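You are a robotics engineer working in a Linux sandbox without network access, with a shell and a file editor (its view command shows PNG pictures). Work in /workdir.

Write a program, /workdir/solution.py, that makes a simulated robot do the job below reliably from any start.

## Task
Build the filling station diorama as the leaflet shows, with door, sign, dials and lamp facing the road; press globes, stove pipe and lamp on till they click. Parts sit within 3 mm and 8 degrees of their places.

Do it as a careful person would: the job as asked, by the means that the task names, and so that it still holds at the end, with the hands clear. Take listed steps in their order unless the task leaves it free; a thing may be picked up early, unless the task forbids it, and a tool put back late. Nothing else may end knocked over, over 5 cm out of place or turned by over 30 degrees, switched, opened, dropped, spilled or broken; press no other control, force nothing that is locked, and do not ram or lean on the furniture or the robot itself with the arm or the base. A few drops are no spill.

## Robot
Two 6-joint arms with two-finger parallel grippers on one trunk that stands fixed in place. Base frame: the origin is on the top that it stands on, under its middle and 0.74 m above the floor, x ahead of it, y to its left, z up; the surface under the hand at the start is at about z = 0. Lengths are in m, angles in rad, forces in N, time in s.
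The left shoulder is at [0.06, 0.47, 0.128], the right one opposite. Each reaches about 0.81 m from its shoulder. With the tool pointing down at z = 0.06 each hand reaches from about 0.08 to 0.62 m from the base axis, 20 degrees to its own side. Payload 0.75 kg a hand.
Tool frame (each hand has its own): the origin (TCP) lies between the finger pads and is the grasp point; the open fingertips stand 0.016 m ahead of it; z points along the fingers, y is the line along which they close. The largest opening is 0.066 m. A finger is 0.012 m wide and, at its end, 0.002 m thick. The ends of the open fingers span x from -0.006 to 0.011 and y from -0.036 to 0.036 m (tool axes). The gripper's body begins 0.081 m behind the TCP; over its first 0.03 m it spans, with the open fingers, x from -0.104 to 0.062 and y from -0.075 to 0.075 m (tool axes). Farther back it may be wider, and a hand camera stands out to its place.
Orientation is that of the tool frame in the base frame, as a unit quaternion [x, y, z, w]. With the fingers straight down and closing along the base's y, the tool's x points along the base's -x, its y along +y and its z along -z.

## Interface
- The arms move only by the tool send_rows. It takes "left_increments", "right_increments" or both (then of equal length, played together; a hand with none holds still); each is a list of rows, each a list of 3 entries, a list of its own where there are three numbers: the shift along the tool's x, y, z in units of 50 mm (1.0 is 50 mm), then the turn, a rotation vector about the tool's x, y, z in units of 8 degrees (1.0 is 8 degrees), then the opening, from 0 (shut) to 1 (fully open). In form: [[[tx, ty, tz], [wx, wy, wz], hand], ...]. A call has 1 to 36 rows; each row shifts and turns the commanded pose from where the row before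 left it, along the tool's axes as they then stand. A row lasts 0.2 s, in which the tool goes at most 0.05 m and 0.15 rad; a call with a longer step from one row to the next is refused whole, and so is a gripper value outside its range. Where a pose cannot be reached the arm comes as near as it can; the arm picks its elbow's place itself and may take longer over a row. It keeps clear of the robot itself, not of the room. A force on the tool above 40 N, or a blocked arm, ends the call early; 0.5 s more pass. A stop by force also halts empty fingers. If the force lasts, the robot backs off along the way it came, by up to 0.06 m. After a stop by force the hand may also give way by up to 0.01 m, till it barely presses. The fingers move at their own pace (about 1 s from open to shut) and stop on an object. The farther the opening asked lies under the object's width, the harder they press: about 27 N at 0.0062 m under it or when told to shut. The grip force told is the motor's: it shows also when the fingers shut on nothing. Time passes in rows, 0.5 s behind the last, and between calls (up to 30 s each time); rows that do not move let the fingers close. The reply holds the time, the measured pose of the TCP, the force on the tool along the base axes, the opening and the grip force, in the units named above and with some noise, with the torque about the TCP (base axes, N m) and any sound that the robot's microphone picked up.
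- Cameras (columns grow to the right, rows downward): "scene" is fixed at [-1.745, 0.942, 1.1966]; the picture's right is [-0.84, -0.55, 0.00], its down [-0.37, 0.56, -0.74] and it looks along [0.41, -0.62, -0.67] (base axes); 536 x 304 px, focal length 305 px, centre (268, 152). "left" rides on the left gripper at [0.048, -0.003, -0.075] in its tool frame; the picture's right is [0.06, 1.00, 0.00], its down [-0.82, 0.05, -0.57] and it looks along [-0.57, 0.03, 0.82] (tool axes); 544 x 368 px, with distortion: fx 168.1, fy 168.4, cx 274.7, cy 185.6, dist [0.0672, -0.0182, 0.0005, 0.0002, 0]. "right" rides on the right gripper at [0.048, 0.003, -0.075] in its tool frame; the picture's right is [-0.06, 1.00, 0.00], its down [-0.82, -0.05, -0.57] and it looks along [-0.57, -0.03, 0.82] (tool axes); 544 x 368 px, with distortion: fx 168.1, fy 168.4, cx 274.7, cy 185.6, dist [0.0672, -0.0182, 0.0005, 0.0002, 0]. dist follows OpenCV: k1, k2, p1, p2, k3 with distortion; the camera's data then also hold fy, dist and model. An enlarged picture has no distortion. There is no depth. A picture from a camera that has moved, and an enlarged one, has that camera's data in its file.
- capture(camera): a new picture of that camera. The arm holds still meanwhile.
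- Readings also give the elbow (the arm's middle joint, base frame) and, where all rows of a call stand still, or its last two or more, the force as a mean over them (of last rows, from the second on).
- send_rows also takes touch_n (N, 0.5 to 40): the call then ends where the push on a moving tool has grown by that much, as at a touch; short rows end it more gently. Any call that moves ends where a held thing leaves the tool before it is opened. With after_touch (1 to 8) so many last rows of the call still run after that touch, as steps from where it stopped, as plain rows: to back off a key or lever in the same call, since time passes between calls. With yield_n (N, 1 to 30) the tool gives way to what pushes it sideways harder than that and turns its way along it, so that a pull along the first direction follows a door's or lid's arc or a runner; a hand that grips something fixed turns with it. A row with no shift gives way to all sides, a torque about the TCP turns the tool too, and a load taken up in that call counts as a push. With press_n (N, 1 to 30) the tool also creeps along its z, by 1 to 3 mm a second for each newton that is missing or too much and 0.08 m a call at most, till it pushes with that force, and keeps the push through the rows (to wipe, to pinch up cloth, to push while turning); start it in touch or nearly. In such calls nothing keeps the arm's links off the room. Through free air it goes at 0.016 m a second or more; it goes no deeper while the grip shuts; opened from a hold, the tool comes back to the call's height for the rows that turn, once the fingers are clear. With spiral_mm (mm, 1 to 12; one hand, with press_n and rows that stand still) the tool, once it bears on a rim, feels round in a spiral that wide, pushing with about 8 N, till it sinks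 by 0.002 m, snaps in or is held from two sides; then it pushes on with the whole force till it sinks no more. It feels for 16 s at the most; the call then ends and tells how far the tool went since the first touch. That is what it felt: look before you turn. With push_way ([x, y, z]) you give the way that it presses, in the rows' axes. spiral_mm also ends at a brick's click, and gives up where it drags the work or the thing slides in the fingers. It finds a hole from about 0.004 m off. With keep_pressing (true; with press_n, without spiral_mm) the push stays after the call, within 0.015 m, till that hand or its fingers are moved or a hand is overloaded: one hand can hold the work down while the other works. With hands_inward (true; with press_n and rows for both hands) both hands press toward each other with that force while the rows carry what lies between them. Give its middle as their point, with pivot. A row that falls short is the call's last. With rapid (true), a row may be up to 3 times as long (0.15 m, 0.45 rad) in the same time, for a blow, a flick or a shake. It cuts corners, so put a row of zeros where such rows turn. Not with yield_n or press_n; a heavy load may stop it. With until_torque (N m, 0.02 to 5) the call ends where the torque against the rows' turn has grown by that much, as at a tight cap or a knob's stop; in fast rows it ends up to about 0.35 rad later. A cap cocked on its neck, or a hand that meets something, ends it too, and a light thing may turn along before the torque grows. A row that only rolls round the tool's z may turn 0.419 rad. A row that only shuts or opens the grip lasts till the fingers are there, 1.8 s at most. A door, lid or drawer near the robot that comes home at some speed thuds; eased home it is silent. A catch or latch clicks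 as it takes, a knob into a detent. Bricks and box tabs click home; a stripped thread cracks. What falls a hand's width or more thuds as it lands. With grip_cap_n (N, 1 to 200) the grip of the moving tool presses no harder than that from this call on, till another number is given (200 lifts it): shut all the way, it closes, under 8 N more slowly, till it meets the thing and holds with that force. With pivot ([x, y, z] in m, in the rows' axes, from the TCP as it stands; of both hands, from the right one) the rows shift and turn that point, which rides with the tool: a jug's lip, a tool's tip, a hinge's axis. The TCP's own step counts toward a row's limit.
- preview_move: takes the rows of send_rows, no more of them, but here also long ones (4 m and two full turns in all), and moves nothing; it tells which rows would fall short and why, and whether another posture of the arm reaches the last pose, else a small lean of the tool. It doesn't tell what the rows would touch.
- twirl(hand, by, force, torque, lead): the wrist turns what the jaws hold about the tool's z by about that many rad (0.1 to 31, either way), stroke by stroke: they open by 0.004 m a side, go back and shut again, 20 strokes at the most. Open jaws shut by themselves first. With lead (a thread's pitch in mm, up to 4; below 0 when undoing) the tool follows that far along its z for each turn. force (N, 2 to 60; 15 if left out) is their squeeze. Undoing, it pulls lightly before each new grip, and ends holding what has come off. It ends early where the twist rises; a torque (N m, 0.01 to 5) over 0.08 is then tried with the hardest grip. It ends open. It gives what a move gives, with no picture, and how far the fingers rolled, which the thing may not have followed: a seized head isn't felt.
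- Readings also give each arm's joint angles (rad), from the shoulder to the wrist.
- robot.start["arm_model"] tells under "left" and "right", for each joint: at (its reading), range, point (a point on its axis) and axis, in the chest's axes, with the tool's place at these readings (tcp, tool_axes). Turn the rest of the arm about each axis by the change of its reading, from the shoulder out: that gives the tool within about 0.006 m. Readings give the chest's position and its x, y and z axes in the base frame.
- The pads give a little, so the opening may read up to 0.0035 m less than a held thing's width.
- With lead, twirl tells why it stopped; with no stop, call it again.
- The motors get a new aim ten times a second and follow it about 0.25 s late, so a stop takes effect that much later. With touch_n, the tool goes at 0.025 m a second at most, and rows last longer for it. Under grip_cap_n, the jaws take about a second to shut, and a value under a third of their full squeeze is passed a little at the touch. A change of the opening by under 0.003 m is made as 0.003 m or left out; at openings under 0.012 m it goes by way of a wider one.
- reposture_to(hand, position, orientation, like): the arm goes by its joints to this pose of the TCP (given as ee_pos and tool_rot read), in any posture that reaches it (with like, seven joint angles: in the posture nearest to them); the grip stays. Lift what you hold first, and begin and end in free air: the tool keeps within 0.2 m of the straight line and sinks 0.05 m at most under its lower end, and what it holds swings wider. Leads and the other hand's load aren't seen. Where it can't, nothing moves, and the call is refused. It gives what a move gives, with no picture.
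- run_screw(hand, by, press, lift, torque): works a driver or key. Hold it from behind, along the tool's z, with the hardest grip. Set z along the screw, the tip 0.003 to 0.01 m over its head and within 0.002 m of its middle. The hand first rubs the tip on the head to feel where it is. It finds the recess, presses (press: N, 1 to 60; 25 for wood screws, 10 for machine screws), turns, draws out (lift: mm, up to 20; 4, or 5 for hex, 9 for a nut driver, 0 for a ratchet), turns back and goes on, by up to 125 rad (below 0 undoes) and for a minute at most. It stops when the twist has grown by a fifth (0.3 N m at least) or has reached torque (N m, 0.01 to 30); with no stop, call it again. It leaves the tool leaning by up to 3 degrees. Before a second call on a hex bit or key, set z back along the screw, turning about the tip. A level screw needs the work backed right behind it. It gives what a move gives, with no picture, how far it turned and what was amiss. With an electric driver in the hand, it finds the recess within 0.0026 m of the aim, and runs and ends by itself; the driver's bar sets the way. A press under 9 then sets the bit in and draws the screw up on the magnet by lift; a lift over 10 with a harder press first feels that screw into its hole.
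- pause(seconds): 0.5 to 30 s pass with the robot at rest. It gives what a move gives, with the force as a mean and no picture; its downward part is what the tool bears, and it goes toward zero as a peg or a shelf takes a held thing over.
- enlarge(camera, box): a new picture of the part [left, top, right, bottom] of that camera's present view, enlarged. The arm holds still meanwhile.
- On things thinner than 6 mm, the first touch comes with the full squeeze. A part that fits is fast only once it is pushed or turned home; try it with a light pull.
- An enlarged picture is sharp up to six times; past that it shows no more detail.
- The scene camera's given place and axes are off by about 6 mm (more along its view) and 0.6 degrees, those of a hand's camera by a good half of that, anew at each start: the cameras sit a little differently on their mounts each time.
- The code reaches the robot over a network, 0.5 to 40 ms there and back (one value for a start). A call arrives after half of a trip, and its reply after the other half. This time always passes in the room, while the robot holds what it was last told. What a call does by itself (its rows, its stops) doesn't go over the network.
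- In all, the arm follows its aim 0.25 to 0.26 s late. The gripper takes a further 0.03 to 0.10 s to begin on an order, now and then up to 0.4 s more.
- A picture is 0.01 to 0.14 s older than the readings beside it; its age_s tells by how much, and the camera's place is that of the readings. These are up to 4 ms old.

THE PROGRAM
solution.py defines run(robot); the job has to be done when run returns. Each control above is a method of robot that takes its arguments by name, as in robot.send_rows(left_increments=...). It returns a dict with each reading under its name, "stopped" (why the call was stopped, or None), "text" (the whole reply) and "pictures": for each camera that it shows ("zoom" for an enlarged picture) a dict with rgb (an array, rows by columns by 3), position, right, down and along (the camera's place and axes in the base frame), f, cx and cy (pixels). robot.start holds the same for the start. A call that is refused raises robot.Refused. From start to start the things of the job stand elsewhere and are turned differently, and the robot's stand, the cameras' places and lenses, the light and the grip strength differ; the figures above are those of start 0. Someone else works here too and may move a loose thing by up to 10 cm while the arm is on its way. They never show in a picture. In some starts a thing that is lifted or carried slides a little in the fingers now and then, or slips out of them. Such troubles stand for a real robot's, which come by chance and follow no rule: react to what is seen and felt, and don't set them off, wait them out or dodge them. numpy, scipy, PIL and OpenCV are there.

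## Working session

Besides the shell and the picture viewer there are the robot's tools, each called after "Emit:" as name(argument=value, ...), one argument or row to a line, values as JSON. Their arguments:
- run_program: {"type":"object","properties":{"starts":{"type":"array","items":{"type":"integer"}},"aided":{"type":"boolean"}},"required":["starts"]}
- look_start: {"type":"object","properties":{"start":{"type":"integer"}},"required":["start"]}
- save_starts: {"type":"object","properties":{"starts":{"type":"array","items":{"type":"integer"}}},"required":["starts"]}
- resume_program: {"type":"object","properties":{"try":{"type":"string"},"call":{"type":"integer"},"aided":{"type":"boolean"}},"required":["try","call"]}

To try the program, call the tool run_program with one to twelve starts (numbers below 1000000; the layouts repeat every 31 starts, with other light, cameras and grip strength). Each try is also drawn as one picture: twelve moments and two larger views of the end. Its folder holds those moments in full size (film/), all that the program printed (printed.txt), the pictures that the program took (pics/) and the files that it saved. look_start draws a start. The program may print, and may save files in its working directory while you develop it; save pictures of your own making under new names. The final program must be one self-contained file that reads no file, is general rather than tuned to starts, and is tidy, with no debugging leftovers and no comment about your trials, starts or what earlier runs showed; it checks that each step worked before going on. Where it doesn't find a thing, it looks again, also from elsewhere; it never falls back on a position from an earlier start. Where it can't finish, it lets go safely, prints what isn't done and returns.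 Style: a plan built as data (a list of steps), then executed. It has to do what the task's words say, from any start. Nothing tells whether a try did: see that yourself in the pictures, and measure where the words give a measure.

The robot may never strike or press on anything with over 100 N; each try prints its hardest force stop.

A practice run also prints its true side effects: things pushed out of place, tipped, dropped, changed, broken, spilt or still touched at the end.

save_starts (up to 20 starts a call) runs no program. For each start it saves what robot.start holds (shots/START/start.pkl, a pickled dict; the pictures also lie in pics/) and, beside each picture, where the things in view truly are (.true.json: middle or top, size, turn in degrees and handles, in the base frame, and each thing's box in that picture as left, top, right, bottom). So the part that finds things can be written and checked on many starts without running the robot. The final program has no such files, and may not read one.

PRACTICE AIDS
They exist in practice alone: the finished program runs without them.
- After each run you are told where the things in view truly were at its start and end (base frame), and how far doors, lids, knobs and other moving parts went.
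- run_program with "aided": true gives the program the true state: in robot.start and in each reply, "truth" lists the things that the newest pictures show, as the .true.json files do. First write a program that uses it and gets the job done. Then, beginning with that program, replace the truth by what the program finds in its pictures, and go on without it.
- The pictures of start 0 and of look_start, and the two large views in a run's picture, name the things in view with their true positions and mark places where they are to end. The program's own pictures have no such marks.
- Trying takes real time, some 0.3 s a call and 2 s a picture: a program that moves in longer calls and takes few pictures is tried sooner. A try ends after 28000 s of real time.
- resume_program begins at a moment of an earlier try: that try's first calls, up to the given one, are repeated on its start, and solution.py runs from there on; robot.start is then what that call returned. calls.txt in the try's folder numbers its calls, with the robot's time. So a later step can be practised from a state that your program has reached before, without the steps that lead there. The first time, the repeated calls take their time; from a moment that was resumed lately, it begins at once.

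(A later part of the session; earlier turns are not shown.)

View /workdir/runs/002_start1/pics/000_right.png

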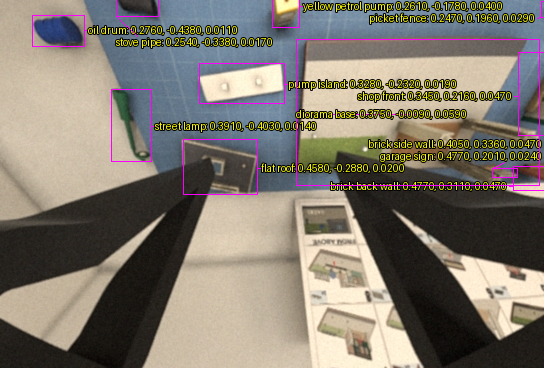

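View /workdir/runs/002_start1/pics/000_left.png

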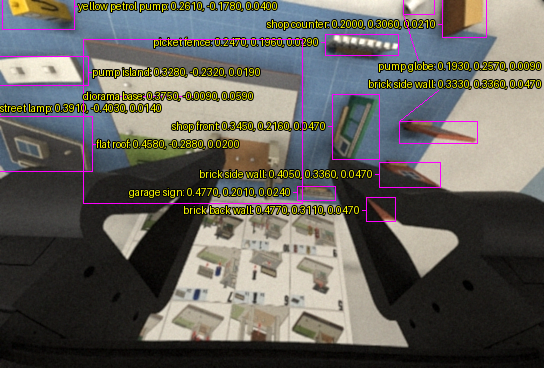

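```bash
cd /workdir; cat > tab.py <<'E'
import json,glob,sys,collections
D=collections.defaultdict(list)
for s in sorted(map(int,[p.split('/')[1] for p in glob.glob('shots/*')])):
    seen={}
    for c in ['left','right','scene']:
        t=json.load(open(f'shots/{s}/pics/000_{c}.true.json'))
        for th in t['things']:
            seen[(th['name'],tuple(th['centre']))]=th
    for k,th in seen.items():
        D[th['name']].append((s,th['centre'],th['size'],th['yaw'],th['tilt'],th['foot_top_z'],{a:b for a,b in th.items() if a not in('name','centre','size','yaw','tilt','foot_top_z','box')}))
for n,l in D.items():
    print(n)
    for x in l: print('   ',*x)
E
python3 tab.py
```

```text
shop counter
    0 [0.271, 0.322, 0.024] [0.046, 0.02, 0.03] -171.0 0 [0.009, 0.039] {}
    1 [0.2, 0.306, 0.021] [0.046, 0.02, 0.03] -158.0 15 [0.0, 0.041] {}
    2 [0.176, 0.4, 0.01] [0.046, 0.02, 0.03] 7.0 88 [-0.001, 0.02] {}
    3 [0.225, 0.351, 0.024] [0.046, 0.02, 0.03] -94.0 0 [0.009, 0.039] {}
    4 [0.229, 0.295, 0.024] [0.046, 0.02, 0.03] 176.0 0 [0.009, 0.039] {}
    5 [0.319, 0.256, 0.024] [0.046, 0.02, 0.03] 100.0 0 [0.009, 0.039] {}
    6 [0.45, 0.315, 0.024] [0.046, 0.02, 0.03] 90.0 0 [0.009, 0.039] {}
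    7 [0.184, 0.345, 0.01] [0.046, 0.02, 0.03] 129.0 88 [-0.001, 0.02] {}
    8 [0.444, 0.324, 0.024] [0.046, 0.02, 0.03] 81.0 0 [0.009, 0.039] {}
    9 [0.177, 0.346, 0.024] [0.046, 0.02, 0.03] -4.0 0 [0.009, 0.039] {}
    10 [0.201, 0.233, 0.021] [0.046, 0.02, 0.03] -43.0 16 [0.0, 0.042] {}
    11 [0.298, 0.358, 0.01] [0.046, 0.02, 0.03] -43.0 88 [-0.001, 0.02] {}
    12 [0.19, 0.335, 0.01] [0.046, 0.02, 0.03] 123.0 88 [-0.001, 0.02] {}
    13 [0.209, 0.413, 0.01] [0.046, 0.02, 0.03] 2.0 88 [-0.001, 0.02] {}
    14 [0.241, 0.265, 0.024] [0.046, 0.02, 0.03] -14.0 0 [0.009, 0.039] {}
    15 [0.238, 0.406, 0.01] [0.046, 0.02, 0.03] 6.0 88 [-0.001, 0.02] {}
    16 [0.226, 0.394, 0.021] [0.046, 0.02, 0.03] 100.0 16 [0.0, 0.042] {}
    17 [0.248, 0.279, 0.024] [0.046, 0.02, 0.03] -108.0 0 [0.009, 0.039] {}
    18 [0.205, 0.194, 0.024] [0.046, 0.02, 0.03] 88.0 0 [0.009, 0.039] {}
    19 [0.204, 0.334, 0.021] [0.046, 0.02, 0.03] 174.0 18 [0.0, 0.043] {}
brick back wall
    0 [0.477, 0.261, 0.047] [0.089, 0.005, 0.076] -90.0 0 [0.009, 0.085] {}
    1 [0.477, 0.311, 0.047] [0.089, 0.005, 0.076] -90.0 0 [0.009, 0.085] {}
    2 [0.427, 0.311, 0.047] [0.089, 0.005, 0.076] -90.0 0 [0.009, 0.085] {}
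    3 [0.427, 0.311, 0.047] [0.089, 0.005, 0.076] -90.0 0 [0.009, 0.085] {}
    4 [0.477, 0.311, 0.047] [0.089, 0.005, 0.076] -90.0 0 [0.009, 0.085] {}
    5 [0.427, 0.211, 0.047] [0.089, 0.005, 0.076] -90.0 0 [0.009, 0.085] {}
    6 [0.477, 0.311, 0.047] [0.089, 0.005, 0.076] -90.0 0 [0.009, 0.085] {}
    7 [0.477, 0.311, 0.047] [0.089, 0.005, 0.076] -90.0 0 [0.009, 0.085] {}
    8 [0.477, 0.311, 0.047] [0.089, 0.005, 0.076] -90.0 0 [0.009, 0.085] {}
    9 [0.427, 0.311, 0.047] [0.089, 0.005, 0.076] -90.0 0 [0.009, 0.085] {}
    10 [0.477, 0.261, 0.047] [0.089, 0.005, 0.076] -90.0 0 [0.009, 0.085] {}
    11 [0.477, 0.261, 0.047] [0.089, 0.005, 0.076] -90.0 0 [0.009, 0.085] {}
    12 [0.477, 0.311, 0.047] [0.089, 0.005, 0.076] -90.0 0 [0.009, 0.085] {}
    13 [0.427, 0.311, 0.047] [0.089, 0.005, 0.076] -90.0 0 [0.009, 0.085] {}
    14 [0.427, 0.261, 0.047] [0.089, 0.005, 0.076] -90.0 0 [0.009, 0.085] {}
    15 [0.477, 0.311, 0.047] [0.089, 0.005, 0.076] -90.0 0 [0.009, 0.085] {}
    16 [0.477, 0.311, 0.047] [0.089, 0.005, 0.076] -90.0 0 [0.009, 0.085] {}
    17 [0.477, 0.311, 0.047] [0.089, 0.005, 0.076] -90.0 0 [0.009, 0.085] {}
    18 [0.427, 0.211, 0.047] [0.089, 0.005, 0.076] -90.0 0 [0.009, 0.085] {}
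    19 [0.477, 0.311, 0.047] [0.089, 0.005, 0.076] -90.0 0 [0.009, 0.085] {}
brick side wall
    0 [0.405, 0.286, 0.047] [0.051, 0.005, 0.076] -90.0 0 [0.009, 0.085] {}
    0 [0.333, 0.286, 0.047] [0.051, 0.005, 0.076] -90.0 0 [0.009, 0.085] {}
    1 [0.405, 0.336, 0.047] [0.051, 0.005, 0.076] -90.0 0 [0.009, 0.085] {}
    1 [0.333, 0.336, 0.047] [0.051, 0.005, 0.076] -90.0 0 [0.009, 0.085] {}
    2 [0.355, 0.336, 0.047] [0.051, 0.005, 0.076] -90.0 0 [0.009, 0.085] {}
    2 [0.283, 0.336, 0.047] [0.051, 0.005, 0.076] -90.0 0 [0.009, 0.085] {}
    3 [0.355, 0.336, 0.047] [0.051, 0.005, 0.076] -90.0 0 [0.009, 0.085] {}
    3 [0.283, 0.336, 0.047] [0.051, 0.005, 0.076] -90.0 0 [0.009, 0.085] {}
    4 [0.405, 0.336, 0.047] [0.051, 0.005, 0.076] -90.0 0 [0.009, 0.085] {}
    4 [0.333, 0.336, 0.047] [0.051, 0.005, 0.076] -90.0 0 [0.009, 0.085] {}
    5 [0.355, 0.236, 0.047] [0.051, 0.005, 0.076] -90.0 0 [0.009, 0.085] {}
    5 [0.283, 0.236, 0.047] [0.051, 0.005, 0.076] -90.0 0 [0.009, 0.085] {}
    6 [0.405, 0.336, 0.047] [0.051, 0.005, 0.076] -90.0 0 [0.009, 0.085] {}
    6 [0.333, 0.336, 0.047] [0.051, 0.005, 0.076] -90.0 0 [0.009, 0.085] {}
    7 [0.405, 0.336, 0.047] [0.051, 0.005, 0.076] -90.0 0 [0.009, 0.085] {}
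    7 [0.333, 0.336, 0.047] [0.051, 0.005, 0.076] -90.0 0 [0.009, 0.085] {}
    8 [0.405, 0.336, 0.047] [0.051, 0.005, 0.076] -90.0 0 [0.009, 0.085] {}
    8 [0.333, 0.336, 0.047] [0.051, 0.005, 0.076] -90.0 0 [0.009, 0.085] {}
    9 [0.355, 0.336, 0.047] [0.051, 0.005, 0.076] -90.0 0 [0.009, 0.085] {}
    9 [0.283, 0.336, 0.047] [0.051, 0.005, 0.076] -90.0 0 [0.009, 0.085] {}
    10 [0.405, 0.286, 0.047] [0.051, 0.005, 0.076] -90.0 0 [0.009, 0.085] {}
    10 [0.333, 0.286, 0.047] [0.051, 0.005, 0.076] -90.0 0 [0.009, 0.085] {}
    11 [0.405, 0.286, 0.047] [0.051, 0.005, 0.076] -90.0 0 [0.009, 0.085] {}
    11 [0.333, 0.286, 0.047] [0.051, 0.005, 0.076] -90.0 0 [0.009, 0.085] {}
    12 [0.405, 0.336, 0.047] [0.051, 0.005, 0.076] -90.0 0 [0.009, 0.085] {}
    12 [0.333, 0.336, 0.047] [0.051, 0.005, 0.076] -90.0 0 [0.009, 0.085] {}
    13 [0.355, 0.336, 0.047] [0.051, 0.005, 0.076] -90.0 0 [0.009, 0.085] {}
    13 [0.283, 0.336, 0.047] [0.051, 0.005, 0.076] -90.0 0 [0.009, 0.085] {}
    14 [0.355, 0.286, 0.047] [0.051, 0.005, 0.076] -90.0 0 [0.009, 0.085] {}
    14 [0.283, 0.286, 0.047] [0.051, 0.005, 0.076] -90.0 0 [0.009, 0.085] {}
    15 [0.405, 0.336, 0.047] [0.051, 0.005, 0.076] -90.0 0 [0.009, 0.085] {}
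    15 [0.333, 0.336, 0.047] [0.051, 0.005, 0.076] -90.0 0 [0.009, 0.085] {}
    16 [0.405, 0.336, 0.047] [0.051, 0.005, 0.076] -90.0 0 [0.009, 0.085] {}
    16 [0.333, 0.336, 0.047] [0.051, 0.005, 0.076] -90.0 0 [0.009, 0.085] {}
    17 [0.405, 0.336, 0.047] [0.051, 0.005, 0.076] -90.0 0 [0.009, 0.085] {}
    17 [0.333, 0.336, 0.047] [0.051, 0.005, 0.076] -90.0 0 [0.009, 0.085] {}
    18 [0.355, 0.236, 0.047] [0.051, 0.005, 0.076] -90.0 0 [0.009, 0.085] {}
    18 [0.283, 0.236, 0.047] [0.051, 0.005, 0.076] -90.0 0 [0.009, 0.085] {}
    19 [0.405, 0.336, 0.047] [0.051, 0.005, 0.076] -90.0 0 [0.009, 0.085] {}
    19 [0.333, 0.336, 0.047] [0.051, 0.005, 0.076] -90.0 0 [0.009, 0.085] {}
shop front
    0 [0.345, 0.166, 0.047] [0.089, 0.005, 0.076] 0.0 0 [0.009, 0.085] {}
    1 [0.345, 0.216, 0.047] [0.089, 0.005, 0.076] 0.0 0 [0.009, 0.085] {}
    2 [0.295, 0.216, 0.047] [0.089, 0.005, 0.076] 0.0 0 [0.009, 0.085] {}
    3 [0.295, 0.216, 0.047] [0.089, 0.005, 0.076] 0.0 0 [0.009, 0.085] {}
    4 [0.345, 0.216, 0.047] [0.089, 0.005, 0.076] 0.0 0 [0.009, 0.085] {}
    5 [0.295, 0.116, 0.047] [0.089, 0.005, 0.076] 0.0 0 [0.009, 0.085] {}
    6 [0.345, 0.216, 0.047] [0.089, 0.005, 0.076] 0.0 0 [0.009, 0.085] {}
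    7 [0.345, 0.216, 0.047] [0.089, 0.005, 0.076] 0.0 0 [0.009, 0.085] {}
    8 [0.345, 0.216, 0.047] [0.089, 0.005, 0.076] 0.0 0 [0.009, 0.085] {}
    9 [0.295, 0.216, 0.047] [0.089, 0.005, 0.076] 0.0 0 [0.009, 0.085] {}
    10 [0.345, 0.166, 0.047] [0.089, 0.005, 0.076] 0.0 0 [0.009, 0.085] {}
    11 [0.345, 0.166, 0.047] [0.089, 0.005, 0.076] 0.0 0 [0.009, 0.085] {}
    12 [0.345, 0.216, 0.047] [0.089, 0.005, 0.076] 0.0 0 [0.009, 0.085] {}
    13 [0.295, 0.216, 0.047] [0.089, 0.005, 0.076] 0.0 0 [0.009, 0.085] {}
    14 [0.295, 0.166, 0.047] [0.089, 0.005, 0.076] 0.0 0 [0.009, 0.085] {}
    15 [0.345, 0.216, 0.047] [0.089, 0.005, 0.076] 0.0 0 [0.009, 0.085] {}
    16 [0.345, 0.216, 0.047] [0.089, 0.005, 0.076] 0.0 0 [0.009, 0.085] {}
    17 [0.345, 0.216, 0.047] [0.089, 0.005, 0.076] 0.0 0 [0.009, 0.085] {}
    18 [0.295, 0.116, 0.047] [0.089, 0.005, 0.076] 0.0 0 [0.009, 0.085] {}
    19 [0.345, 0.216, 0.047] [0.089, 0.005, 0.076] 0.0 0 [0.009, 0.085] {}
flat roof
    0 [0.475, -0.284, 0.02] [0.12, 0.082, 0.022] 96.0 0 [0.009, 0.031] {}
    1 [0.458, -0.288, 0.02] [0.12, 0.082, 0.022] 75.0 0 [0.009, 0.031] {}
    2 [0.407, -0.259, 0.02] [0.12, 0.082, 0.022] -88.0 0 [0.009, 0.031] {}
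    3 [0.407, -0.259, 0.02] [0.12, 0.082, 0.022] -88.0 0 [0.009, 0.031] {}
    4 [0.457, -0.259, 0.02] [0.12, 0.082, 0.022] -88.0 0 [0.009, 0.031] {}
    5 [0.407, -0.359, 0.02] [0.12, 0.082, 0.022] -88.0 0 [0.009, 0.031] {}
    6 [0.457, -0.259, 0.02] [0.12, 0.082, 0.022] -88.0 0 [0.009, 0.031] {}
    7 [0.457, -0.259, 0.02] [0.12, 0.082, 0.022] -88.0 0 [0.009, 0.031] {}
    8 [0.457, -0.259, 0.02] [0.12, 0.082, 0.022] -88.0 0 [0.009, 0.031] {}
    9 [0.407, -0.259, 0.02] [0.12, 0.082, 0.022] -88.0 0 [0.009, 0.031] {}
    10 [0.457, -0.309, 0.02] [0.12, 0.082, 0.022] -88.0 0 [0.009, 0.031] {}
    11 [0.457, -0.309, 0.02] [0.12, 0.082, 0.022] -88.0 0 [0.009, 0.031] {}
    12 [0.457, -0.259, 0.02] [0.12, 0.082, 0.022] -88.0 0 [0.009, 0.031] {}
    13 [0.407, -0.259, 0.02] [0.12, 0.082, 0.022] -88.0 0 [0.009, 0.031] {}
    14 [0.407, -0.309, 0.02] [0.12, 0.082, 0.022] -88.0 0 [0.009, 0.031] {}
    15 [0.464, -0.249, 0.02] [0.12, 0.082, 0.022] 94.0 0 [0.009, 0.031] {}
    16 [0.457, -0.259, 0.02] [0.12, 0.082, 0.022] -88.0 0 [0.009, 0.031] {}
    17 [0.473, -0.238, 0.02] [0.12, 0.082, 0.022] -87.0 0 [0.009, 0.031] {}
    18 [0.373, -0.393, 0.02] [0.12, 0.082, 0.022] -95.0 0 [0.009, 0.031] {}
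    19 [0.435, -0.286, 0.02] [0.12, 0.082, 0.022] -1.0 0 [0.009, 0.031] {}
garage sign
    0 [0.477, 0.151, 0.024] [0.072, 0.005, 0.03] -90.0 0 [0.009, 0.039] {}
    1 [0.477, 0.201, 0.024] [0.072, 0.005, 0.03] -90.0 0 [0.009, 0.039] {}
    2 [0.427, 0.201, 0.024] [0.072, 0.005, 0.03] -90.0 0 [0.009, 0.039] {}
    3 [0.427, 0.201, 0.024] [0.072, 0.005, 0.03] -90.0 0 [0.009, 0.039] {}
    4 [0.477, 0.201, 0.024] [0.072, 0.005, 0.03] -90.0 0 [0.009, 0.039] {}
    5 [0.427, 0.101, 0.024] [0.072, 0.005, 0.03] -90.0 0 [0.009, 0.039] {}
    6 [0.477, 0.201, 0.024] [0.072, 0.005, 0.03] -90.0 0 [0.009, 0.039] {}
    7 [0.477, 0.201, 0.024] [0.072, 0.005, 0.03] -90.0 0 [0.009, 0.039] {}
    8 [0.477, 0.201, 0.024] [0.072, 0.005, 0.03] -90.0 0 [0.009, 0.039] {}
    9 [0.427, 0.201, 0.024] [0.072, 0.005, 0.03] -90.0 0 [0.009, 0.039] {}
    10 [0.477, 0.151, 0.024] [0.072, 0.005, 0.03] -90.0 0 [0.009, 0.039] {}
    11 [0.477, 0.151, 0.024] [0.072, 0.005, 0.03] -90.0 0 [0.009, 0.039] {}
    12 [0.477, 0.201, 0.024] [0.072, 0.005, 0.03] -90.0 0 [0.009, 0.039] {}
    13 [0.427, 0.201, 0.024] [0.072, 0.005, 0.03] -90.0 0 [0.009, 0.039] {}
    14 [0.427, 0.151, 0.024] [0.072, 0.005, 0.03] -90.0 0 [0.009, 0.039] {}
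    15 [0.477, 0.201, 0.024] [0.072, 0.005, 0.03] -90.0 0 [0.009, 0.039] {}
    16 [0.477, 0.201, 0.024] [0.072, 0.005, 0.03] -90.0 0 [0.009, 0.039] {}
    17 [0.477, 0.201, 0.024] [0.072, 0.005, 0.03] -90.0 0 [0.009, 0.039] {}
    18 [0.427, 0.101, 0.024] [0.072, 0.005, 0.03] -90.0 0 [0.009, 0.039] {}
    19 [0.477, 0.201, 0.024] [0.072, 0.005, 0.03] -90.0 0 [0.009, 0.039] {}
pump island
    0 [0.36, -0.304, 0.019] [0.11, 0.03, 0.02] 86.0 0 [0.009, 0.029] {}
    1 [0.328, -0.232, 0.019] [0.11, 0.03, 0.02] -83.0 0 [0.009, 0.029] {}
    2 [0.286, -0.255, 0.019] [0.11, 0.03, 0.02] 64.0 0 [0.009, 0.029] {}
    3 [0.31, -0.254, 0.019] [0.11, 0.03, 0.02] 86.0 0 [0.009, 0.029] {}
    4 [0.344, -0.243, 0.019] [0.11, 0.03, 0.02] 106.0 0 [0.009, 0.029] {}
    5 [0.291, -0.316, 0.019] [0.11, 0.03, 0.02] 126.0 0 [0.009, 0.029] {}
    6 [0.322, -0.284, 0.019] [0.11, 0.03, 0.02] -169.0 0 [0.009, 0.029] {}
    7 [0.357, -0.282, 0.019] [0.11, 0.03, 0.02] -86.0 0 [0.009, 0.029] {}
    8 [0.36, -0.254, 0.019] [0.11, 0.03, 0.02] 86.0 0 [0.009, 0.029] {}
    9 [0.31, -0.254, 0.019] [0.11, 0.03, 0.02] 86.0 0 [0.009, 0.029] {}
    10 [0.247, -0.272, 0.019] [0.11, 0.03, 0.02] -91.0 0 [0.009, 0.029] {}
    11 [0.338, -0.274, 0.019] [0.11, 0.03, 0.02] -15.0 0 [0.009, 0.029] {}
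    12 [0.36, -0.254, 0.019] [0.11, 0.03, 0.02] 86.0 0 [0.009, 0.029] {}
    13 [0.287, -0.217, 0.019] [0.11, 0.03, 0.02] -26.0 0 [0.009, 0.029] {}
    14 [0.31, -0.304, 0.019] [0.11, 0.03, 0.02] 86.0 0 [0.009, 0.029] {}
    15 [0.342, -0.23, 0.019] [0.11, 0.03, 0.02] 49.0 0 [0.009, 0.029] {}
    16 [0.36, -0.254, 0.019] [0.11, 0.03, 0.02] 86.0 0 [0.009, 0.029] {}
    17 [0.36, -0.254, 0.019] [0.11, 0.03, 0.02] 86.0 0 [0.009, 0.029] {}
    18 [0.197, -0.303, 0.019] [0.11, 0.03, 0.02] 175.0 0 [0.009, 0.029] {}
    19 [0.317, -0.179, 0.019] [0.11, 0.03, 0.02] 178.0 0 [0.009, 0.029] {}
red petrol pump
    0 [0.162, -0.326, 0.009] [0.022, 0.017, 0.061] 96.0 90 [0.0, 0.017] {}
    1 [0.181, -0.257, 0.009] [0.022, 0.017, 0.061] 121.0 90 [0.0, 0.017] {}
    2 [0.2, -0.073, 0.04] [0.022, 0.017, 0.061] -21.0 0 [0.009, 0.07] {}
    4 [0.178, -0.077, 0.009] [0.022, 0.017, 0.061] -86.0 90 [0.0, 0.017] {}
    5 [0.192, -0.155, 0.04] [0.022, 0.017, 0.061] -116.0 0 [0.009, 0.07] {}
    6 [0.217, -0.143, 0.04] [0.022, 0.017, 0.061] 27.0 0 [0.009, 0.07] {}
    7 [0.301, -0.187, 0.04] [0.022, 0.017, 0.061] -138.0 0 [0.009, 0.07] {}
    8 [0.241, -0.064, 0.04] [0.022, 0.017, 0.061] 44.0 0 [0.009, 0.07] {}
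    9 [0.188, -0.25, 0.04] [0.022, 0.017, 0.061] 80.0 0 [0.009, 0.07] {}
    10 [0.231, -0.19, 0.04] [0.022, 0.017, 0.061] -36.0 0 [0.009, 0.07] {}
    11 [0.232, -0.287, 0.04] [0.022, 0.017, 0.061] -124.0 0 [0.009, 0.07] {}
    12 [0.246, -0.126, 0.04] [0.022, 0.017, 0.061] 33.0 0 [0.009, 0.07] {}
    13 [0.191, -0.092, 0.04] [0.022, 0.017, 0.061] -123.0 0 [0.009, 0.07] {}
    14 [0.206, 0.043, 0.04] [0.022, 0.017, 0.061] 43.0 0 [0.009, 0.07] {}
    15 [0.234, -0.176, 0.04] [0.022, 0.017, 0.061] 76.0 0 [0.009, 0.07] {}
    16 [0.244, -0.099, 0.04] [0.022, 0.017, 0.061] -116.0 0 [0.009, 0.07] {}
    17 [0.222, -0.204, 0.04] [0.022, 0.017, 0.061] 117.0 0 [0.009, 0.07] {}
    18 [0.184, -0.218, 0.04] [0.022, 0.017, 0.061] -11.0 0 [0.009, 0.07] {}
    19 [0.244, -0.098, 0.04] [0.022, 0.017, 0.061] -18.0 0 [0.009, 0.07] {}
yellow petrol pump
    0 [0.249, -0.313, 0.04] [0.022, 0.017, 0.061] 29.0 0 [0.009, 0.07] {}
    1 [0.261, -0.178, 0.04] [0.022, 0.017, 0.061] 101.0 0 [0.009, 0.07] {}
    2 [0.176, -0.115, 0.04] [0.022, 0.017, 0.061] 43.0 0 [0.009, 0.07] {}
    3 [0.202, -0.063, 0.04] [0.022, 0.017, 0.061] 83.0 0 [0.009, 0.07] {}
    4 [0.261, -0.265, 0.04] [0.022, 0.017, 0.061] 75.0 0 [0.009, 0.07] {}
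    5 [0.212, -0.36, 0.04] [0.022, 0.017, 0.061] 30.0 0 [0.009, 0.07] {}
    6 [0.17, -0.267, 0.011] [0.022, 0.017, 0.061] 153.0 90 [0.0, 0.022] {}
    7 [0.235, -0.289, 0.04] [0.022, 0.017, 0.061] 10.0 0 [0.009, 0.07] {}
    8 [0.239, -0.027, 0.04] [0.022, 0.017, 0.061] 10.0 0 [0.009, 0.07] {}
    9 [0.201, -0.163, 0.04] [0.022, 0.017, 0.061] 74.0 0 [0.009, 0.07] {}
    10 [0.296, -0.262, 0.04] [0.022, 0.017, 0.061] 154.0 0 [0.009, 0.07] {}
    11 [0.234, -0.18, 0.04] [0.022, 0.017, 0.061] 2.0 0 [0.009, 0.07] {}
    12 [0.179, -0.087, 0.009] [0.022, 0.017, 0.061] 99.0 90 [0.0, 0.017] {}
    13 [0.18, -0.142, 0.04] [0.022, 0.017, 0.061] -24.0 0 [0.009, 0.07] {}
    14 [0.256, -0.33, 0.04] [0.022, 0.017, 0.061] 122.0 0 [0.009, 0.07] {}
    15 [0.231, -0.124, 0.04] [0.022, 0.017, 0.061] -48.0 0 [0.009, 0.07] {}
    16 [0.168, -0.3, 0.011] [0.022, 0.017, 0.061] 10.0 90 [0.0, 0.022] {}
    17 [0.307, -0.242, 0.04] [0.022, 0.017, 0.061] -128.0 0 [0.009, 0.07] {}
    18 [0.179, -0.257, 0.04] [0.022, 0.017, 0.061] -84.0 0 [0.009, 0.07] {}
    19 [0.281, -0.236, 0.04] [0.022, 0.017, 0.061] 63.0 0 [0.009, 0.07] {}
oil drum
    0 [0.267, -0.358, 0.025] [0.023, 0.023, 0.032] -119.0 0 [0.009, 0.041] {}
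    1 [0.276, -0.438, 0.011] [0.023, 0.023, 0.032] -176.0 91 [-0.005, 0.028] {}
    2 [0.22, -0.336, 0.025] [0.023, 0.023, 0.032] -54.0 0 [0.009, 0.041] {}
    3 [0.199, -0.39, 0.025] [0.023, 0.023, 0.032] -80.0 0 [0.009, 0.041] {}
    4 [0.329, -0.437, 0.012] [0.023, 0.023, 0.032] -174.0 90 [-0.001, 0.024] {}
    5 [0.239, -0.489, 0.025] [0.023, 0.023, 0.032] 36.0 0 [0.009, 0.041] {}
    6 [0.432, -0.359, 0.025] [0.023, 0.023, 0.032] -77.0 0 [0.009, 0.041] {}
    7 [0.284, -0.333, 0.025] [0.023, 0.023, 0.032] -117.0 0 [0.009, 0.041] {}
    8 [0.236, -0.32, 0.025] [0.023, 0.023, 0.032] 145.0 0 [0.009, 0.041] {}
    9 [0.256, -0.389, 0.025] [0.023, 0.023, 0.032] 89.0 0 [0.009, 0.041] {}
    10 [0.282, -0.475, 0.011] [0.023, 0.023, 0.032] 0.0 91 [0.0, 0.023] {}
    11 [0.236, -0.426, 0.025] [0.023, 0.023, 0.032] 17.0 0 [0.009, 0.041] {}
    12 [0.335, -0.369, 0.025] [0.023, 0.023, 0.032] 12.0 0 [0.009, 0.041] {}
    13 [0.183, -0.326, 0.025] [0.023, 0.023, 0.032] 104.0 0 [0.009, 0.041] {}
    15 [0.258, -0.33, 0.025] [0.023, 0.023, 0.032] -58.0 0 [0.009, 0.041] {}
    16 [0.236, -0.377, 0.025] [0.023, 0.023, 0.032] -25.0 0 [0.009, 0.041] {}
    17 [0.344, -0.354, 0.025] [0.023, 0.023, 0.032] 160.0 0 [0.009, 0.041] {}
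    18 [0.241, -0.463, 0.025] [0.023, 0.023, 0.032] -74.0 0 [0.009, 0.041] {}
    19 [0.311, -0.366, 0.025] [0.023, 0.023, 0.032] 129.0 0 [0.009, 0.041] {}
picket fence
    0 [0.247, 0.146, 0.029] [0.076, 0.005, 0.04] -90.0 0 [0.009, 0.049] {}
    1 [0.247, 0.196, 0.029] [0.076, 0.005, 0.04] -90.0 0 [0.009, 0.049] {}
    3 [0.197, 0.196, 0.029] [0.076, 0.005, 0.04] -90.0 0 [0.009, 0.049] {}
    4 [0.247, 0.196, 0.029] [0.076, 0.005, 0.04] -90.0 0 [0.009, 0.049] {}
    5 [0.197, 0.096, 0.029] [0.076, 0.005, 0.04] -90.0 0 [0.009, 0.049] {}
    6 [0.247, 0.196, 0.029] [0.076, 0.005, 0.04] -90.0 0 [0.009, 0.049] {}
    7 [0.247, 0.196, 0.029] [0.076, 0.005, 0.04] -90.0 0 [0.009, 0.049] {}
    8 [0.247, 0.196, 0.029] [0.076, 0.005, 0.04] -90.0 0 [0.009, 0.049] {}
    9 [0.197, 0.196, 0.029] [0.076, 0.005, 0.04] -90.0 0 [0.009, 0.049] {}
    10 [0.247, 0.146, 0.029] [0.076, 0.005, 0.04] -90.0 0 [0.009, 0.049] {}
    11 [0.247, 0.146, 0.029] [0.076, 0.005, 0.04] -90.0 0 [0.009, 0.049] {}
    12 [0.247, 0.196, 0.029] [0.076, 0.005, 0.04] -90.0 0 [0.009, 0.049] {}
    13 [0.197, 0.196, 0.029] [0.076, 0.005, 0.04] -90.0 0 [0.009, 0.049] {}
    14 [0.197, 0.146, 0.029] [0.076, 0.005, 0.04] -90.0 0 [0.009, 0.049] {}
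    15 [0.247, 0.196, 0.029] [0.076, 0.005, 0.04] -90.0 0 [0.009, 0.049] {}
    16 [0.247, 0.196, 0.029] [0.076, 0.005, 0.04] -90.0 0 [0.009, 0.049] {}
    17 [0.247, 0.196, 0.029] [0.076, 0.005, 0.04] -90.0 0 [0.009, 0.049] {}
    18 [0.197, 0.096, 0.029] [0.076, 0.005, 0.04] -90.0 0 [0.009, 0.049] {}
    19 [0.247, 0.196, 0.029] [0.076, 0.005, 0.04] -90.0 0 [0.009, 0.049] {}
stove pipe
    0 [0.325, -0.413, 0.017] [0.017, 0.017, 0.037] 108.0 89 [0.008, 0.026] {}
    1 [0.254, -0.338, 0.017] [0.017, 0.017, 0.037] -9.0 89 [0.008, 0.026] {}
    2 [0.289, -0.374, 0.017] [0.017, 0.017, 0.037] 165.0 89 [0.008, 0.026] {}
    3 [0.453, -0.42, 0.008] [0.017, 0.017, 0.037] -65.0 88 [-0.004, 0.02] {}
    4 [0.44, -0.406, 0.013] [0.017, 0.017, 0.037] 165.0 70 [-0.004, 0.029] {}
    5 [0.33, -0.47, 0.017] [0.017, 0.017, 0.037] 37.0 89 [0.008, 0.026] {}
    6 [0.55, -0.316, 0.008] [0.017, 0.017, 0.037] 49.0 87 [-0.003, 0.019] {}
    7 [0.492, -0.357, 0.017] [0.017, 0.017, 0.037] -78.0 89 [0.008, 0.026] {}
    8 [0.269, -0.424, 0.008] [0.017, 0.017, 0.037] -75.0 88 [-0.004, 0.02] {}
    9 [0.44, -0.386, 0.017] [0.017, 0.017, 0.037] -134.0 89 [0.008, 0.026] {}
    10 [0.25, -0.399, 0.017] [0.017, 0.017, 0.037] -88.0 89 [0.008, 0.026] {}
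    11 [0.375, -0.458, 0.013] [0.017, 0.017, 0.037] -9.0 111 [-0.002, 0.027] {}
    12 [0.467, -0.351, 0.017] [0.017, 0.017, 0.037] 84.0 89 [0.008, 0.026] {}
    13 [0.265, -0.346, 0.017] [0.017, 0.017, 0.037] 175.0 89 [0.008, 0.026] {}
    15 [0.405, -0.45, 0.008] [0.017, 0.017, 0.037] 67.0 87 [-0.004, 0.02] {}
    16 [0.295, -0.409, 0.013] [0.017, 0.017, 0.037] 151.0 72 [-0.001, 0.027] {}
    17 [0.218, -0.409, 0.008] [0.017, 0.017, 0.037] -96.0 89 [-0.001, 0.017] {}
    18 [0.294, -0.415, 0.017] [0.017, 0.017, 0.037] 117.0 89 [0.008, 0.026] {}
    19 [0.43, -0.354, 0.017] [0.017, 0.017, 0.037] 24.0 89 [0.008, 0.026] {}
pump globe
    0 [0.336, 0.199, 0.018] [0.02, 0.02, 0.027] 69.0 80 [0.006, 0.031] {}
    0 [0.26, -0.005, 0.018] [0.02, 0.02, 0.027] -153.0 80 [0.006, 0.031] {}
    1 [0.193, 0.257, 0.009] [0.02, 0.02, 0.027] 61.0 78 [-0.007, 0.025] {}
    2 [0.289, 0.162, 0.018] [0.02, 0.02, 0.027] -11.0 80 [0.006, 0.031] {}
    3 [0.27, 0.167, 0.018] [0.02, 0.02, 0.027] 106.0 80 [0.006, 0.031] {}
    3 [0.195, 0.084, 0.018] [0.02, 0.02, 0.027] -96.0 80 [0.006, 0.031] {}
    4 [0.233, -0.151, 0.018] [0.02, 0.02, 0.027] 100.0 80 [0.006, 0.031] {}
    4 [0.242, -0.105, 0.018] [0.02, 0.02, 0.027] -50.0 80 [0.006, 0.031] {}
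    5 [0.174, -0.088, 0.018] [0.02, 0.02, 0.027] 85.0 77 [0.006, 0.031] {}
    5 [0.173, -0.301, 0.018] [0.02, 0.02, 0.027] 146.0 80 [0.006, 0.031] {}
    6 [0.304, 0.187, 0.018] [0.02, 0.02, 0.027] -72.0 80 [0.006, 0.031] {}
    7 [0.241, -0.087, 0.018] [0.02, 0.02, 0.027] 35.0 80 [0.006, 0.031] {}
    7 [0.179, 0.229, 0.009] [0.02, 0.02, 0.027] 171.0 79 [-0.005, 0.024] {}
    8 [0.198, 0.214, 0.013] [0.02, 0.02, 0.027] -118.0 180 [0.0, 0.027] {}
    8 [0.193, -0.091, 0.009] [0.02, 0.02, 0.027] -18.0 79 [-0.005, 0.024] {}
    9 [0.231, 0.187, 0.018] [0.02, 0.02, 0.027] -29.0 80 [0.006, 0.031] {}
    9 [0.181, -0.111, 0.018] [0.02, 0.02, 0.027] 134.0 80 [0.006, 0.031] {}
    10 [0.28, 0.21, 0.018] [0.02, 0.02, 0.027] 95.0 80 [0.006, 0.031] {}
    10 [0.38, -0.306, 0.018] [0.02, 0.02, 0.027] 1.0 80 [0.006, 0.031] {}
    11 [0.191, 0.22, 0.009] [0.02, 0.02, 0.027] 132.0 79 [-0.005, 0.024] {}
    11 [0.225, -0.082, 0.018] [0.02, 0.02, 0.027] -180.0 80 [0.006, 0.031] {}
    12 [0.193, 0.105, 0.009] [0.02, 0.02, 0.027] 77.0 79 [-0.007, 0.026] {}
    12 [0.278, -0.241, 0.018] [0.02, 0.02, 0.027] 36.0 80 [0.006, 0.031] {}
    13 [0.282, 0.178, 0.018] [0.02, 0.02, 0.027] 31.0 80 [0.006, 0.031] {}
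    13 [0.168, -0.27, 0.018] [0.02, 0.02, 0.027] 136.0 73 [0.004, 0.031] {}
    15 [0.224, 0.262, 0.018] [0.02, 0.02, 0.027] 85.0 77 [0.006, 0.031] {}
    15 [0.249, -0.243, 0.018] [0.02, 0.02, 0.027] -67.0 80 [0.006, 0.031] {}
    16 [0.243, 0.014, 0.018] [0.02, 0.02, 0.027] -143.0 80 [0.006, 0.031] {}
    16 [0.355, 0.261, 0.018] [0.02, 0.02, 0.027] 69.0 80 [0.006, 0.031] {}
    17 [0.433, 0.212, 0.018] [0.02, 0.02, 0.027] -105.0 80 [0.006, 0.031] {}
    17 [0.343, 0.16, 0.018] [0.02, 0.02, 0.027] 121.0 80 [0.006, 0.031] {}
    18 [0.176, -0.382, 0.018] [0.02, 0.02, 0.027] 61.0 80 [0.006, 0.031] {}
    19 [0.225, -0.201, 0.018] [0.02, 0.02, 0.027] -110.0 80 [0.006, 0.031] {}
    19 [0.325, 0.168, 0.018] [0.02, 0.02, 0.027] -162.0 80 [0.006, 0.031] {}
street lamp
    0 [0.22, -0.412, 0.013] [0.018, 0.037, 0.106] -174.0 93 [-0.002, 0.028] {}
    1 [0.391, -0.403, 0.014] [0.018, 0.037, 0.106] -89.0 100 [-0.011, 0.039] {}
    2 [0.343, -0.398, 0.013] [0.018, 0.037, 0.106] -85.0 93 [-0.002, 0.028] {}
    3 [0.326, -0.403, 0.013] [0.018, 0.037, 0.106] -85.0 93 [-0.009, 0.036] {}
    4 [0.264, -0.404, 0.014] [0.018, 0.037, 0.106] 0.0 85 [-0.002, 0.029] {}
    5 [0.463, -0.454, 0.013] [0.018, 0.037, 0.106] 49.0 93 [-0.002, 0.028] {}
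    6 [0.323, -0.413, 0.009] [0.018, 0.037, 0.106] -96.0 86 [-0.007, 0.025] {}
    7 [0.345, -0.386, 0.017] [0.018, 0.037, 0.106] -89.0 93 [0.001, 0.034] {}
    8 [0.471, -0.386, 0.013] [0.018, 0.037, 0.106] -75.0 93 [-0.002, 0.028] {}
    9 [0.37, -0.403, 0.013] [0.018, 0.037, 0.106] -31.0 93 [-0.002, 0.028] {}
    10 [0.327, -0.403, 0.017] [0.018, 0.037, 0.106] -99.0 93 [0.001, 0.034] {}
    11 [0.38, -0.364, 0.017] [0.018, 0.037, 0.106] 172.0 93 [0.001, 0.034] {}
    12 [0.234, -0.363, 0.017] [0.018, 0.037, 0.106] -81.0 90 [0.006, 0.028] {}
    13 [0.322, -0.341, 0.017] [0.018, 0.037, 0.106] 137.0 93 [0.001, 0.034] {}
    14 [0.479, -0.382, 0.013] [0.018, 0.037, 0.106] 57.0 93 [-0.002, 0.028] {}
    15 [0.222, -0.378, 0.013] [0.018, 0.037, 0.106] -141.0 93 [-0.002, 0.028] {}
    16 [0.386, -0.388, 0.014] [0.018, 0.037, 0.106] -94.0 85 [-0.002, 0.029] {}
    18 [0.288, -0.478, 0.018] [0.018, 0.037, 0.106] -82.0 88 [0.005, 0.031] {}
    19 [0.225, -0.387, 0.009] [0.018, 0.037, 0.106] 59.0 84 [-0.011, 0.029] {}
diorama base
    1 [0.375, -0.009, 0.059] [0.28, 0.18, 0.099] -90.0 0 [0.009, 0.108] {}
    2 [0.325, -0.009, 0.059] [0.28, 0.18, 0.099] -90.0 0 [0.009, 0.108] {}
    3 [0.325, -0.009, 0.059] [0.28, 0.18, 0.099] -90.0 0 [0.009, 0.108] {}
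    6 [0.375, -0.009, 0.059] [0.28, 0.18, 0.099] -90.0 0 [0.009, 0.108] {}
    14 [0.325, -0.059, 0.059] [0.28, 0.18, 0.099] -90.0 0 [0.009, 0.108] {}
    17 [0.375, -0.009, 0.059] [0.28, 0.18, 0.099] -90.0 0 [0.009, 0.108] {}
    18 [0.325, -0.109, 0.059] [0.28, 0.18, 0.099] -90.0 0 [0.009, 0.108] {}
blue project board
    2 [0.315, -0.009, 0.01] [0.78, 0.3, 0.02] -90.0 0 [0.0, 0.02] {}
    14 [0.315, -0.059, 0.01] [0.78, 0.3, 0.02] -90.0 0 [0.0, 0.02] {}
diorama leaflet
    14 [0.587, -0.089, 0.133] [0.42, 0.193, 0.265] -88.0 0 [0.0, 0.265] {}
```

Emit:
save_starts(
  starts=[20,21,22,23,24,25,26,27,28,29,30],
)

```text
shots/20: start.pkl, pics/000_scene.true.json, pics/000_right.true.json, pics/000_left.true.json
shots/21: start.pkl, pics/000_scene.true.json, pics/000_right.true.json, pics/000_left.true.json
shots/22: start.pkl, pics/000_scene.true.json, pics/000_right.true.json, pics/000_left.true.json
shots/23: start.pkl, pics/000_scene.true.json, pics/000_right.true.json, pics/000_left.true.json
shots/24: start.pkl, pics/000_scene.true.json, pics/000_right.true.json, pics/000_left.true.json
shots/25: start.pkl, pics/000_scene.true.json, pics/000_right.true.json, pics/000_left.true.json
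shots/26: start.pkl, pics/000_scene.true.json, pics/000_right.true.json, pics/000_left.true.json
shots/27: start.pkl, pics/000_scene.true.json, pics/000_right.true.json, pics/000_left.true.json
shots/28: start.pkl, pics/000_scene.true.json, pics/000_right.true.json, pics/000_left.true.json
shots/29: start.pkl, pics/000_scene.true.json, pics/000_right.true.json, pics/000_left.true.json
shots/30: start.pkl, pics/000_scene.true.json, pics/000_right.true.json, pics/000_left.true.json
```

```bash
cd /workdir; mkdir -p v; cat > mont.py <<'E'
import sys, cv2, numpy as np
def mont(files, out, cols=2, scale=1.0, rot=False):
    ims=[]
    for f in files:
        im=cv2.imread(f)
        if rot: im=cv2.rotate(im, cv2.ROTATE_180)
        im=cv2.resize(im,None,fx=scale,fy=scale,interpolation=cv2.INTER_CUBIC if scale>1 else cv2.INTER_AREA)
        cv2.putText(im,'/'.join(f.split('/')[-3:]).replace('pics/',''),(3,12),0,0.4,(0,255,255),1)
        ims.append(im)
    h=max(i.shape[0] for i in ims); w=max(i.shape[1] for i in ims)
    rows=(len(ims)+cols-1)//cols
    M=np.zeros((rows*h,cols*w,3),np.uint8)
    for k,i in enumerate(ims):
        M[k//cols*h:k//cols*h+i.shape[0],k%cols*w:k%cols*w+i.shape[1]]=i
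    cv2.imwrite(out,M)
if __name__=='__main__':
    a=sys.argv
    mont(a[5:],a[1],int(a[2]),float(a[3]),bool(int(a[4])))
E
python3 mont.py v/a.png 2 1.6 1 shots/2/pics/000_left.png shots/2/pics/000_right.png shots/14/pics/000_left.png shots/14/pics/000_right.png
```

```text
(no output)
```

View /workdir/v/a.png

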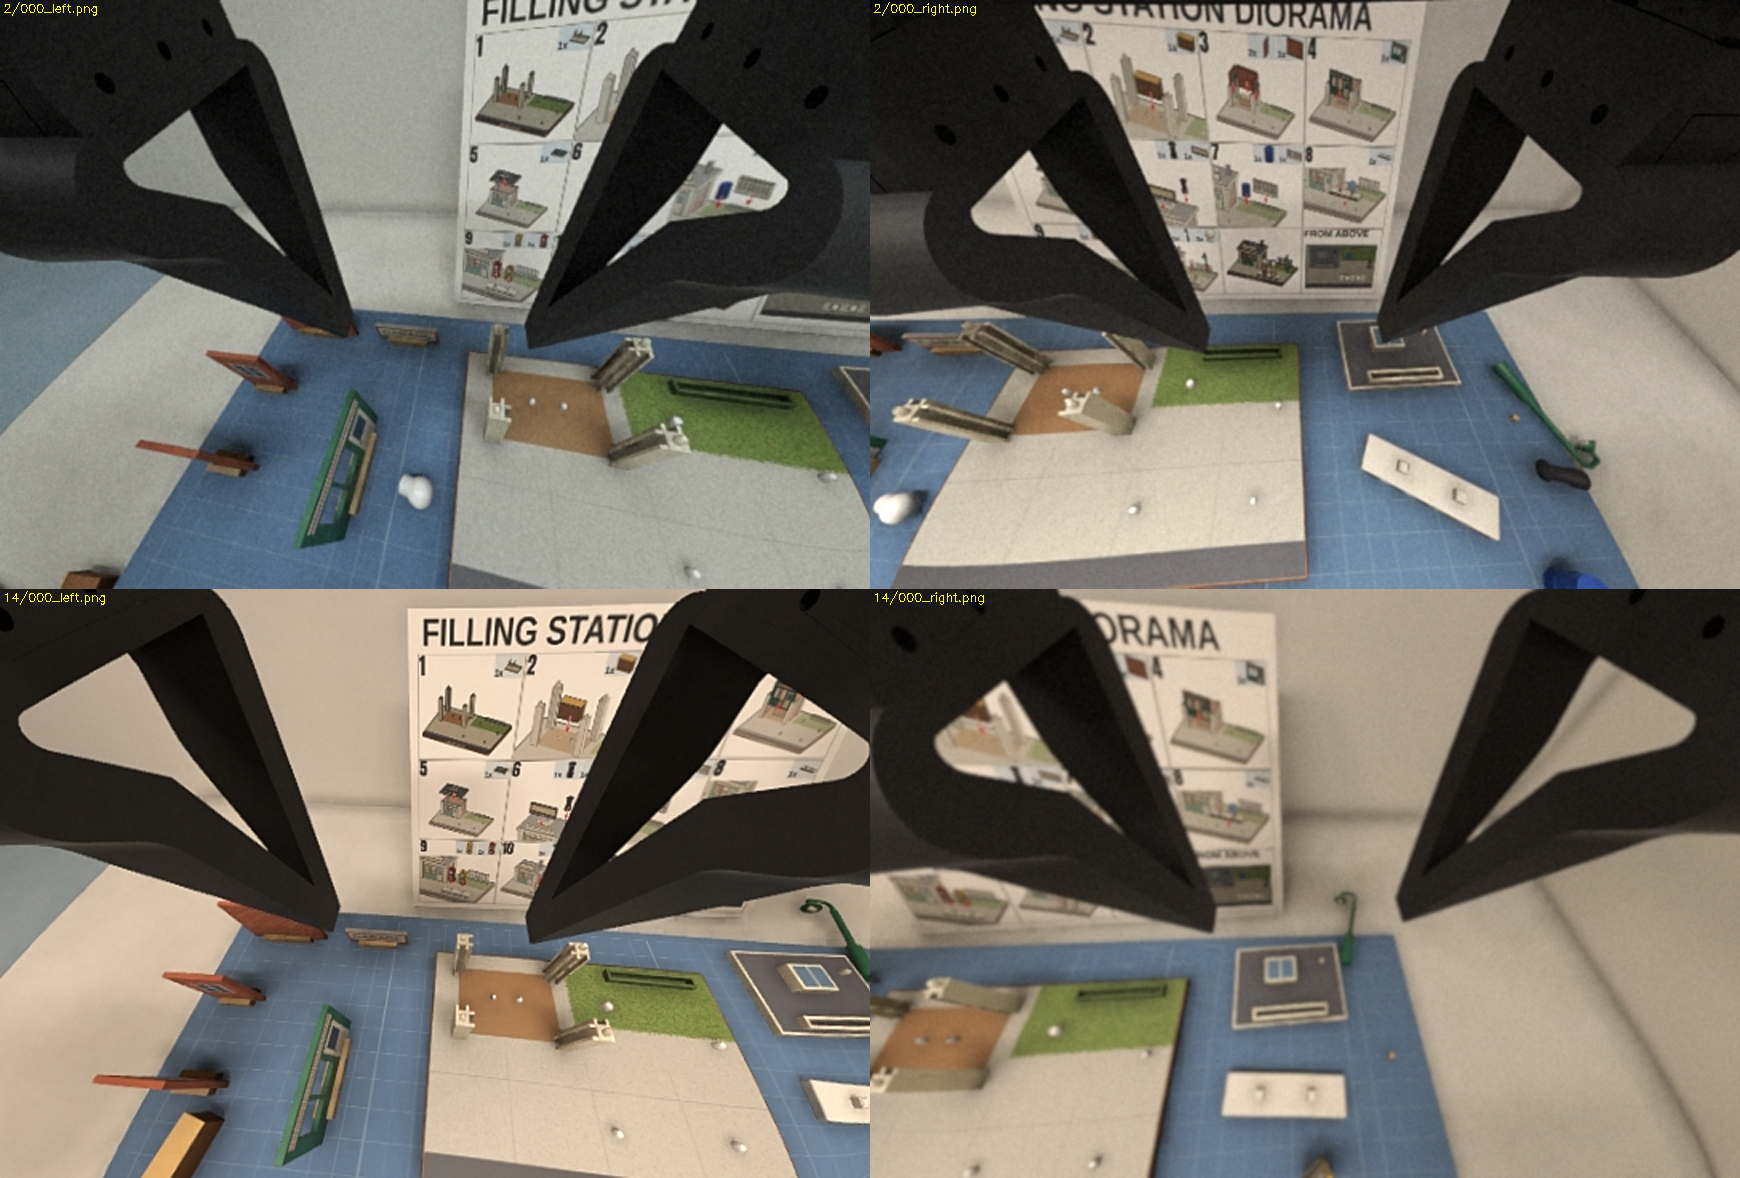

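```bash
cd /workdir; cat > solution.py <<'E'
import numpy as np, json, pickle
from scipy.spatial.transform import Rotation as Ro
DOWN=np.diag([-1.,1,-1])
def rz(a): return Ro.from_euler('z',a,degrees=True).as_matrix()
def ry(a): return Ro.from_euler('y',a,degrees=True).as_matrix()
class B:
    def __init__(s,robot):
        s.r=robot; s.o=robot.start
        s.cmd={h:s.pose(h) for h in('left','right')}
        s.g={'left':1,'right':1}
    def pose(s,h): return np.array(s.o[h+'_ee_pos']),Ro.from_quat(s.o[h+'_tool_rot']).as_matrix()
    def go(s,h,p,R,g=None,step=0.03,**kw):
        p0,R0=s.cmd[h]; p=np.array(p,float)
        if g is not None: s.g[h]=g
        rv=Ro.from_matrix(R0.T@R).as_rotvec()
        n=int(max(1,np.ceil(np.linalg.norm(p-p0)/step),np.ceil(np.linalg.norm(rv)/0.12)))
        rows=[];Rk=R0
        for k in range(n):
            rows.append([list(Rk.T@(p-p0)/n/0.05),list(rv/n/np.radians(8)),s.g[h]])
            Rk=Rk@Ro.from_rotvec(rv/n).as_matrix()
        for i in range(0,n,36):
            s.o=s.r.send_rows(**{h+'_increments':rows[i:i+36]},**kw)
        s.cmd[h]=(p,R)
        q,Q=s.pose(h)
        print(h,'cmd',p,'got',q,'err',np.round((q-p)*1000,1),np.round(Ro.from_matrix(Q@R.T).as_rotvec(degrees=True),2),s.o['stopped'],list(s.o.get('pictures',{})))
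def run(robot):
    b=B(robot)
    print(json.dumps(robot.start.get('truth'))[:3000])
    print([m for m in dir(robot) if not m.startswith('_')])
    b.go('left',[0.3,0.3,0.25],DOWN)
    print(b.o['text'])
    b.go('right',[0.36,-0.089,0.25],ry(-15)@DOWN)
    o=robot.capture(camera='right'); print(o['text'])
    b.go('right',[0.36,-0.089,0.27],ry(-60)@DOWN)
    o=robot.capture(camera='right')
    o=robot.enlarge(camera='right',box=[130,0,420,190]); print(o['text']); print({k:(v.shape if k=='rgb' else v) for k,v in o['pictures']['zoom'].items()})
    b.go('right',[0.40,-0.089,0.30],ry(-45)@DOWN)
    o=robot.capture(camera='right')
    o=robot.enlarge(camera='right',box=[130,0,420,190])
E
```

```text
(no output)
```

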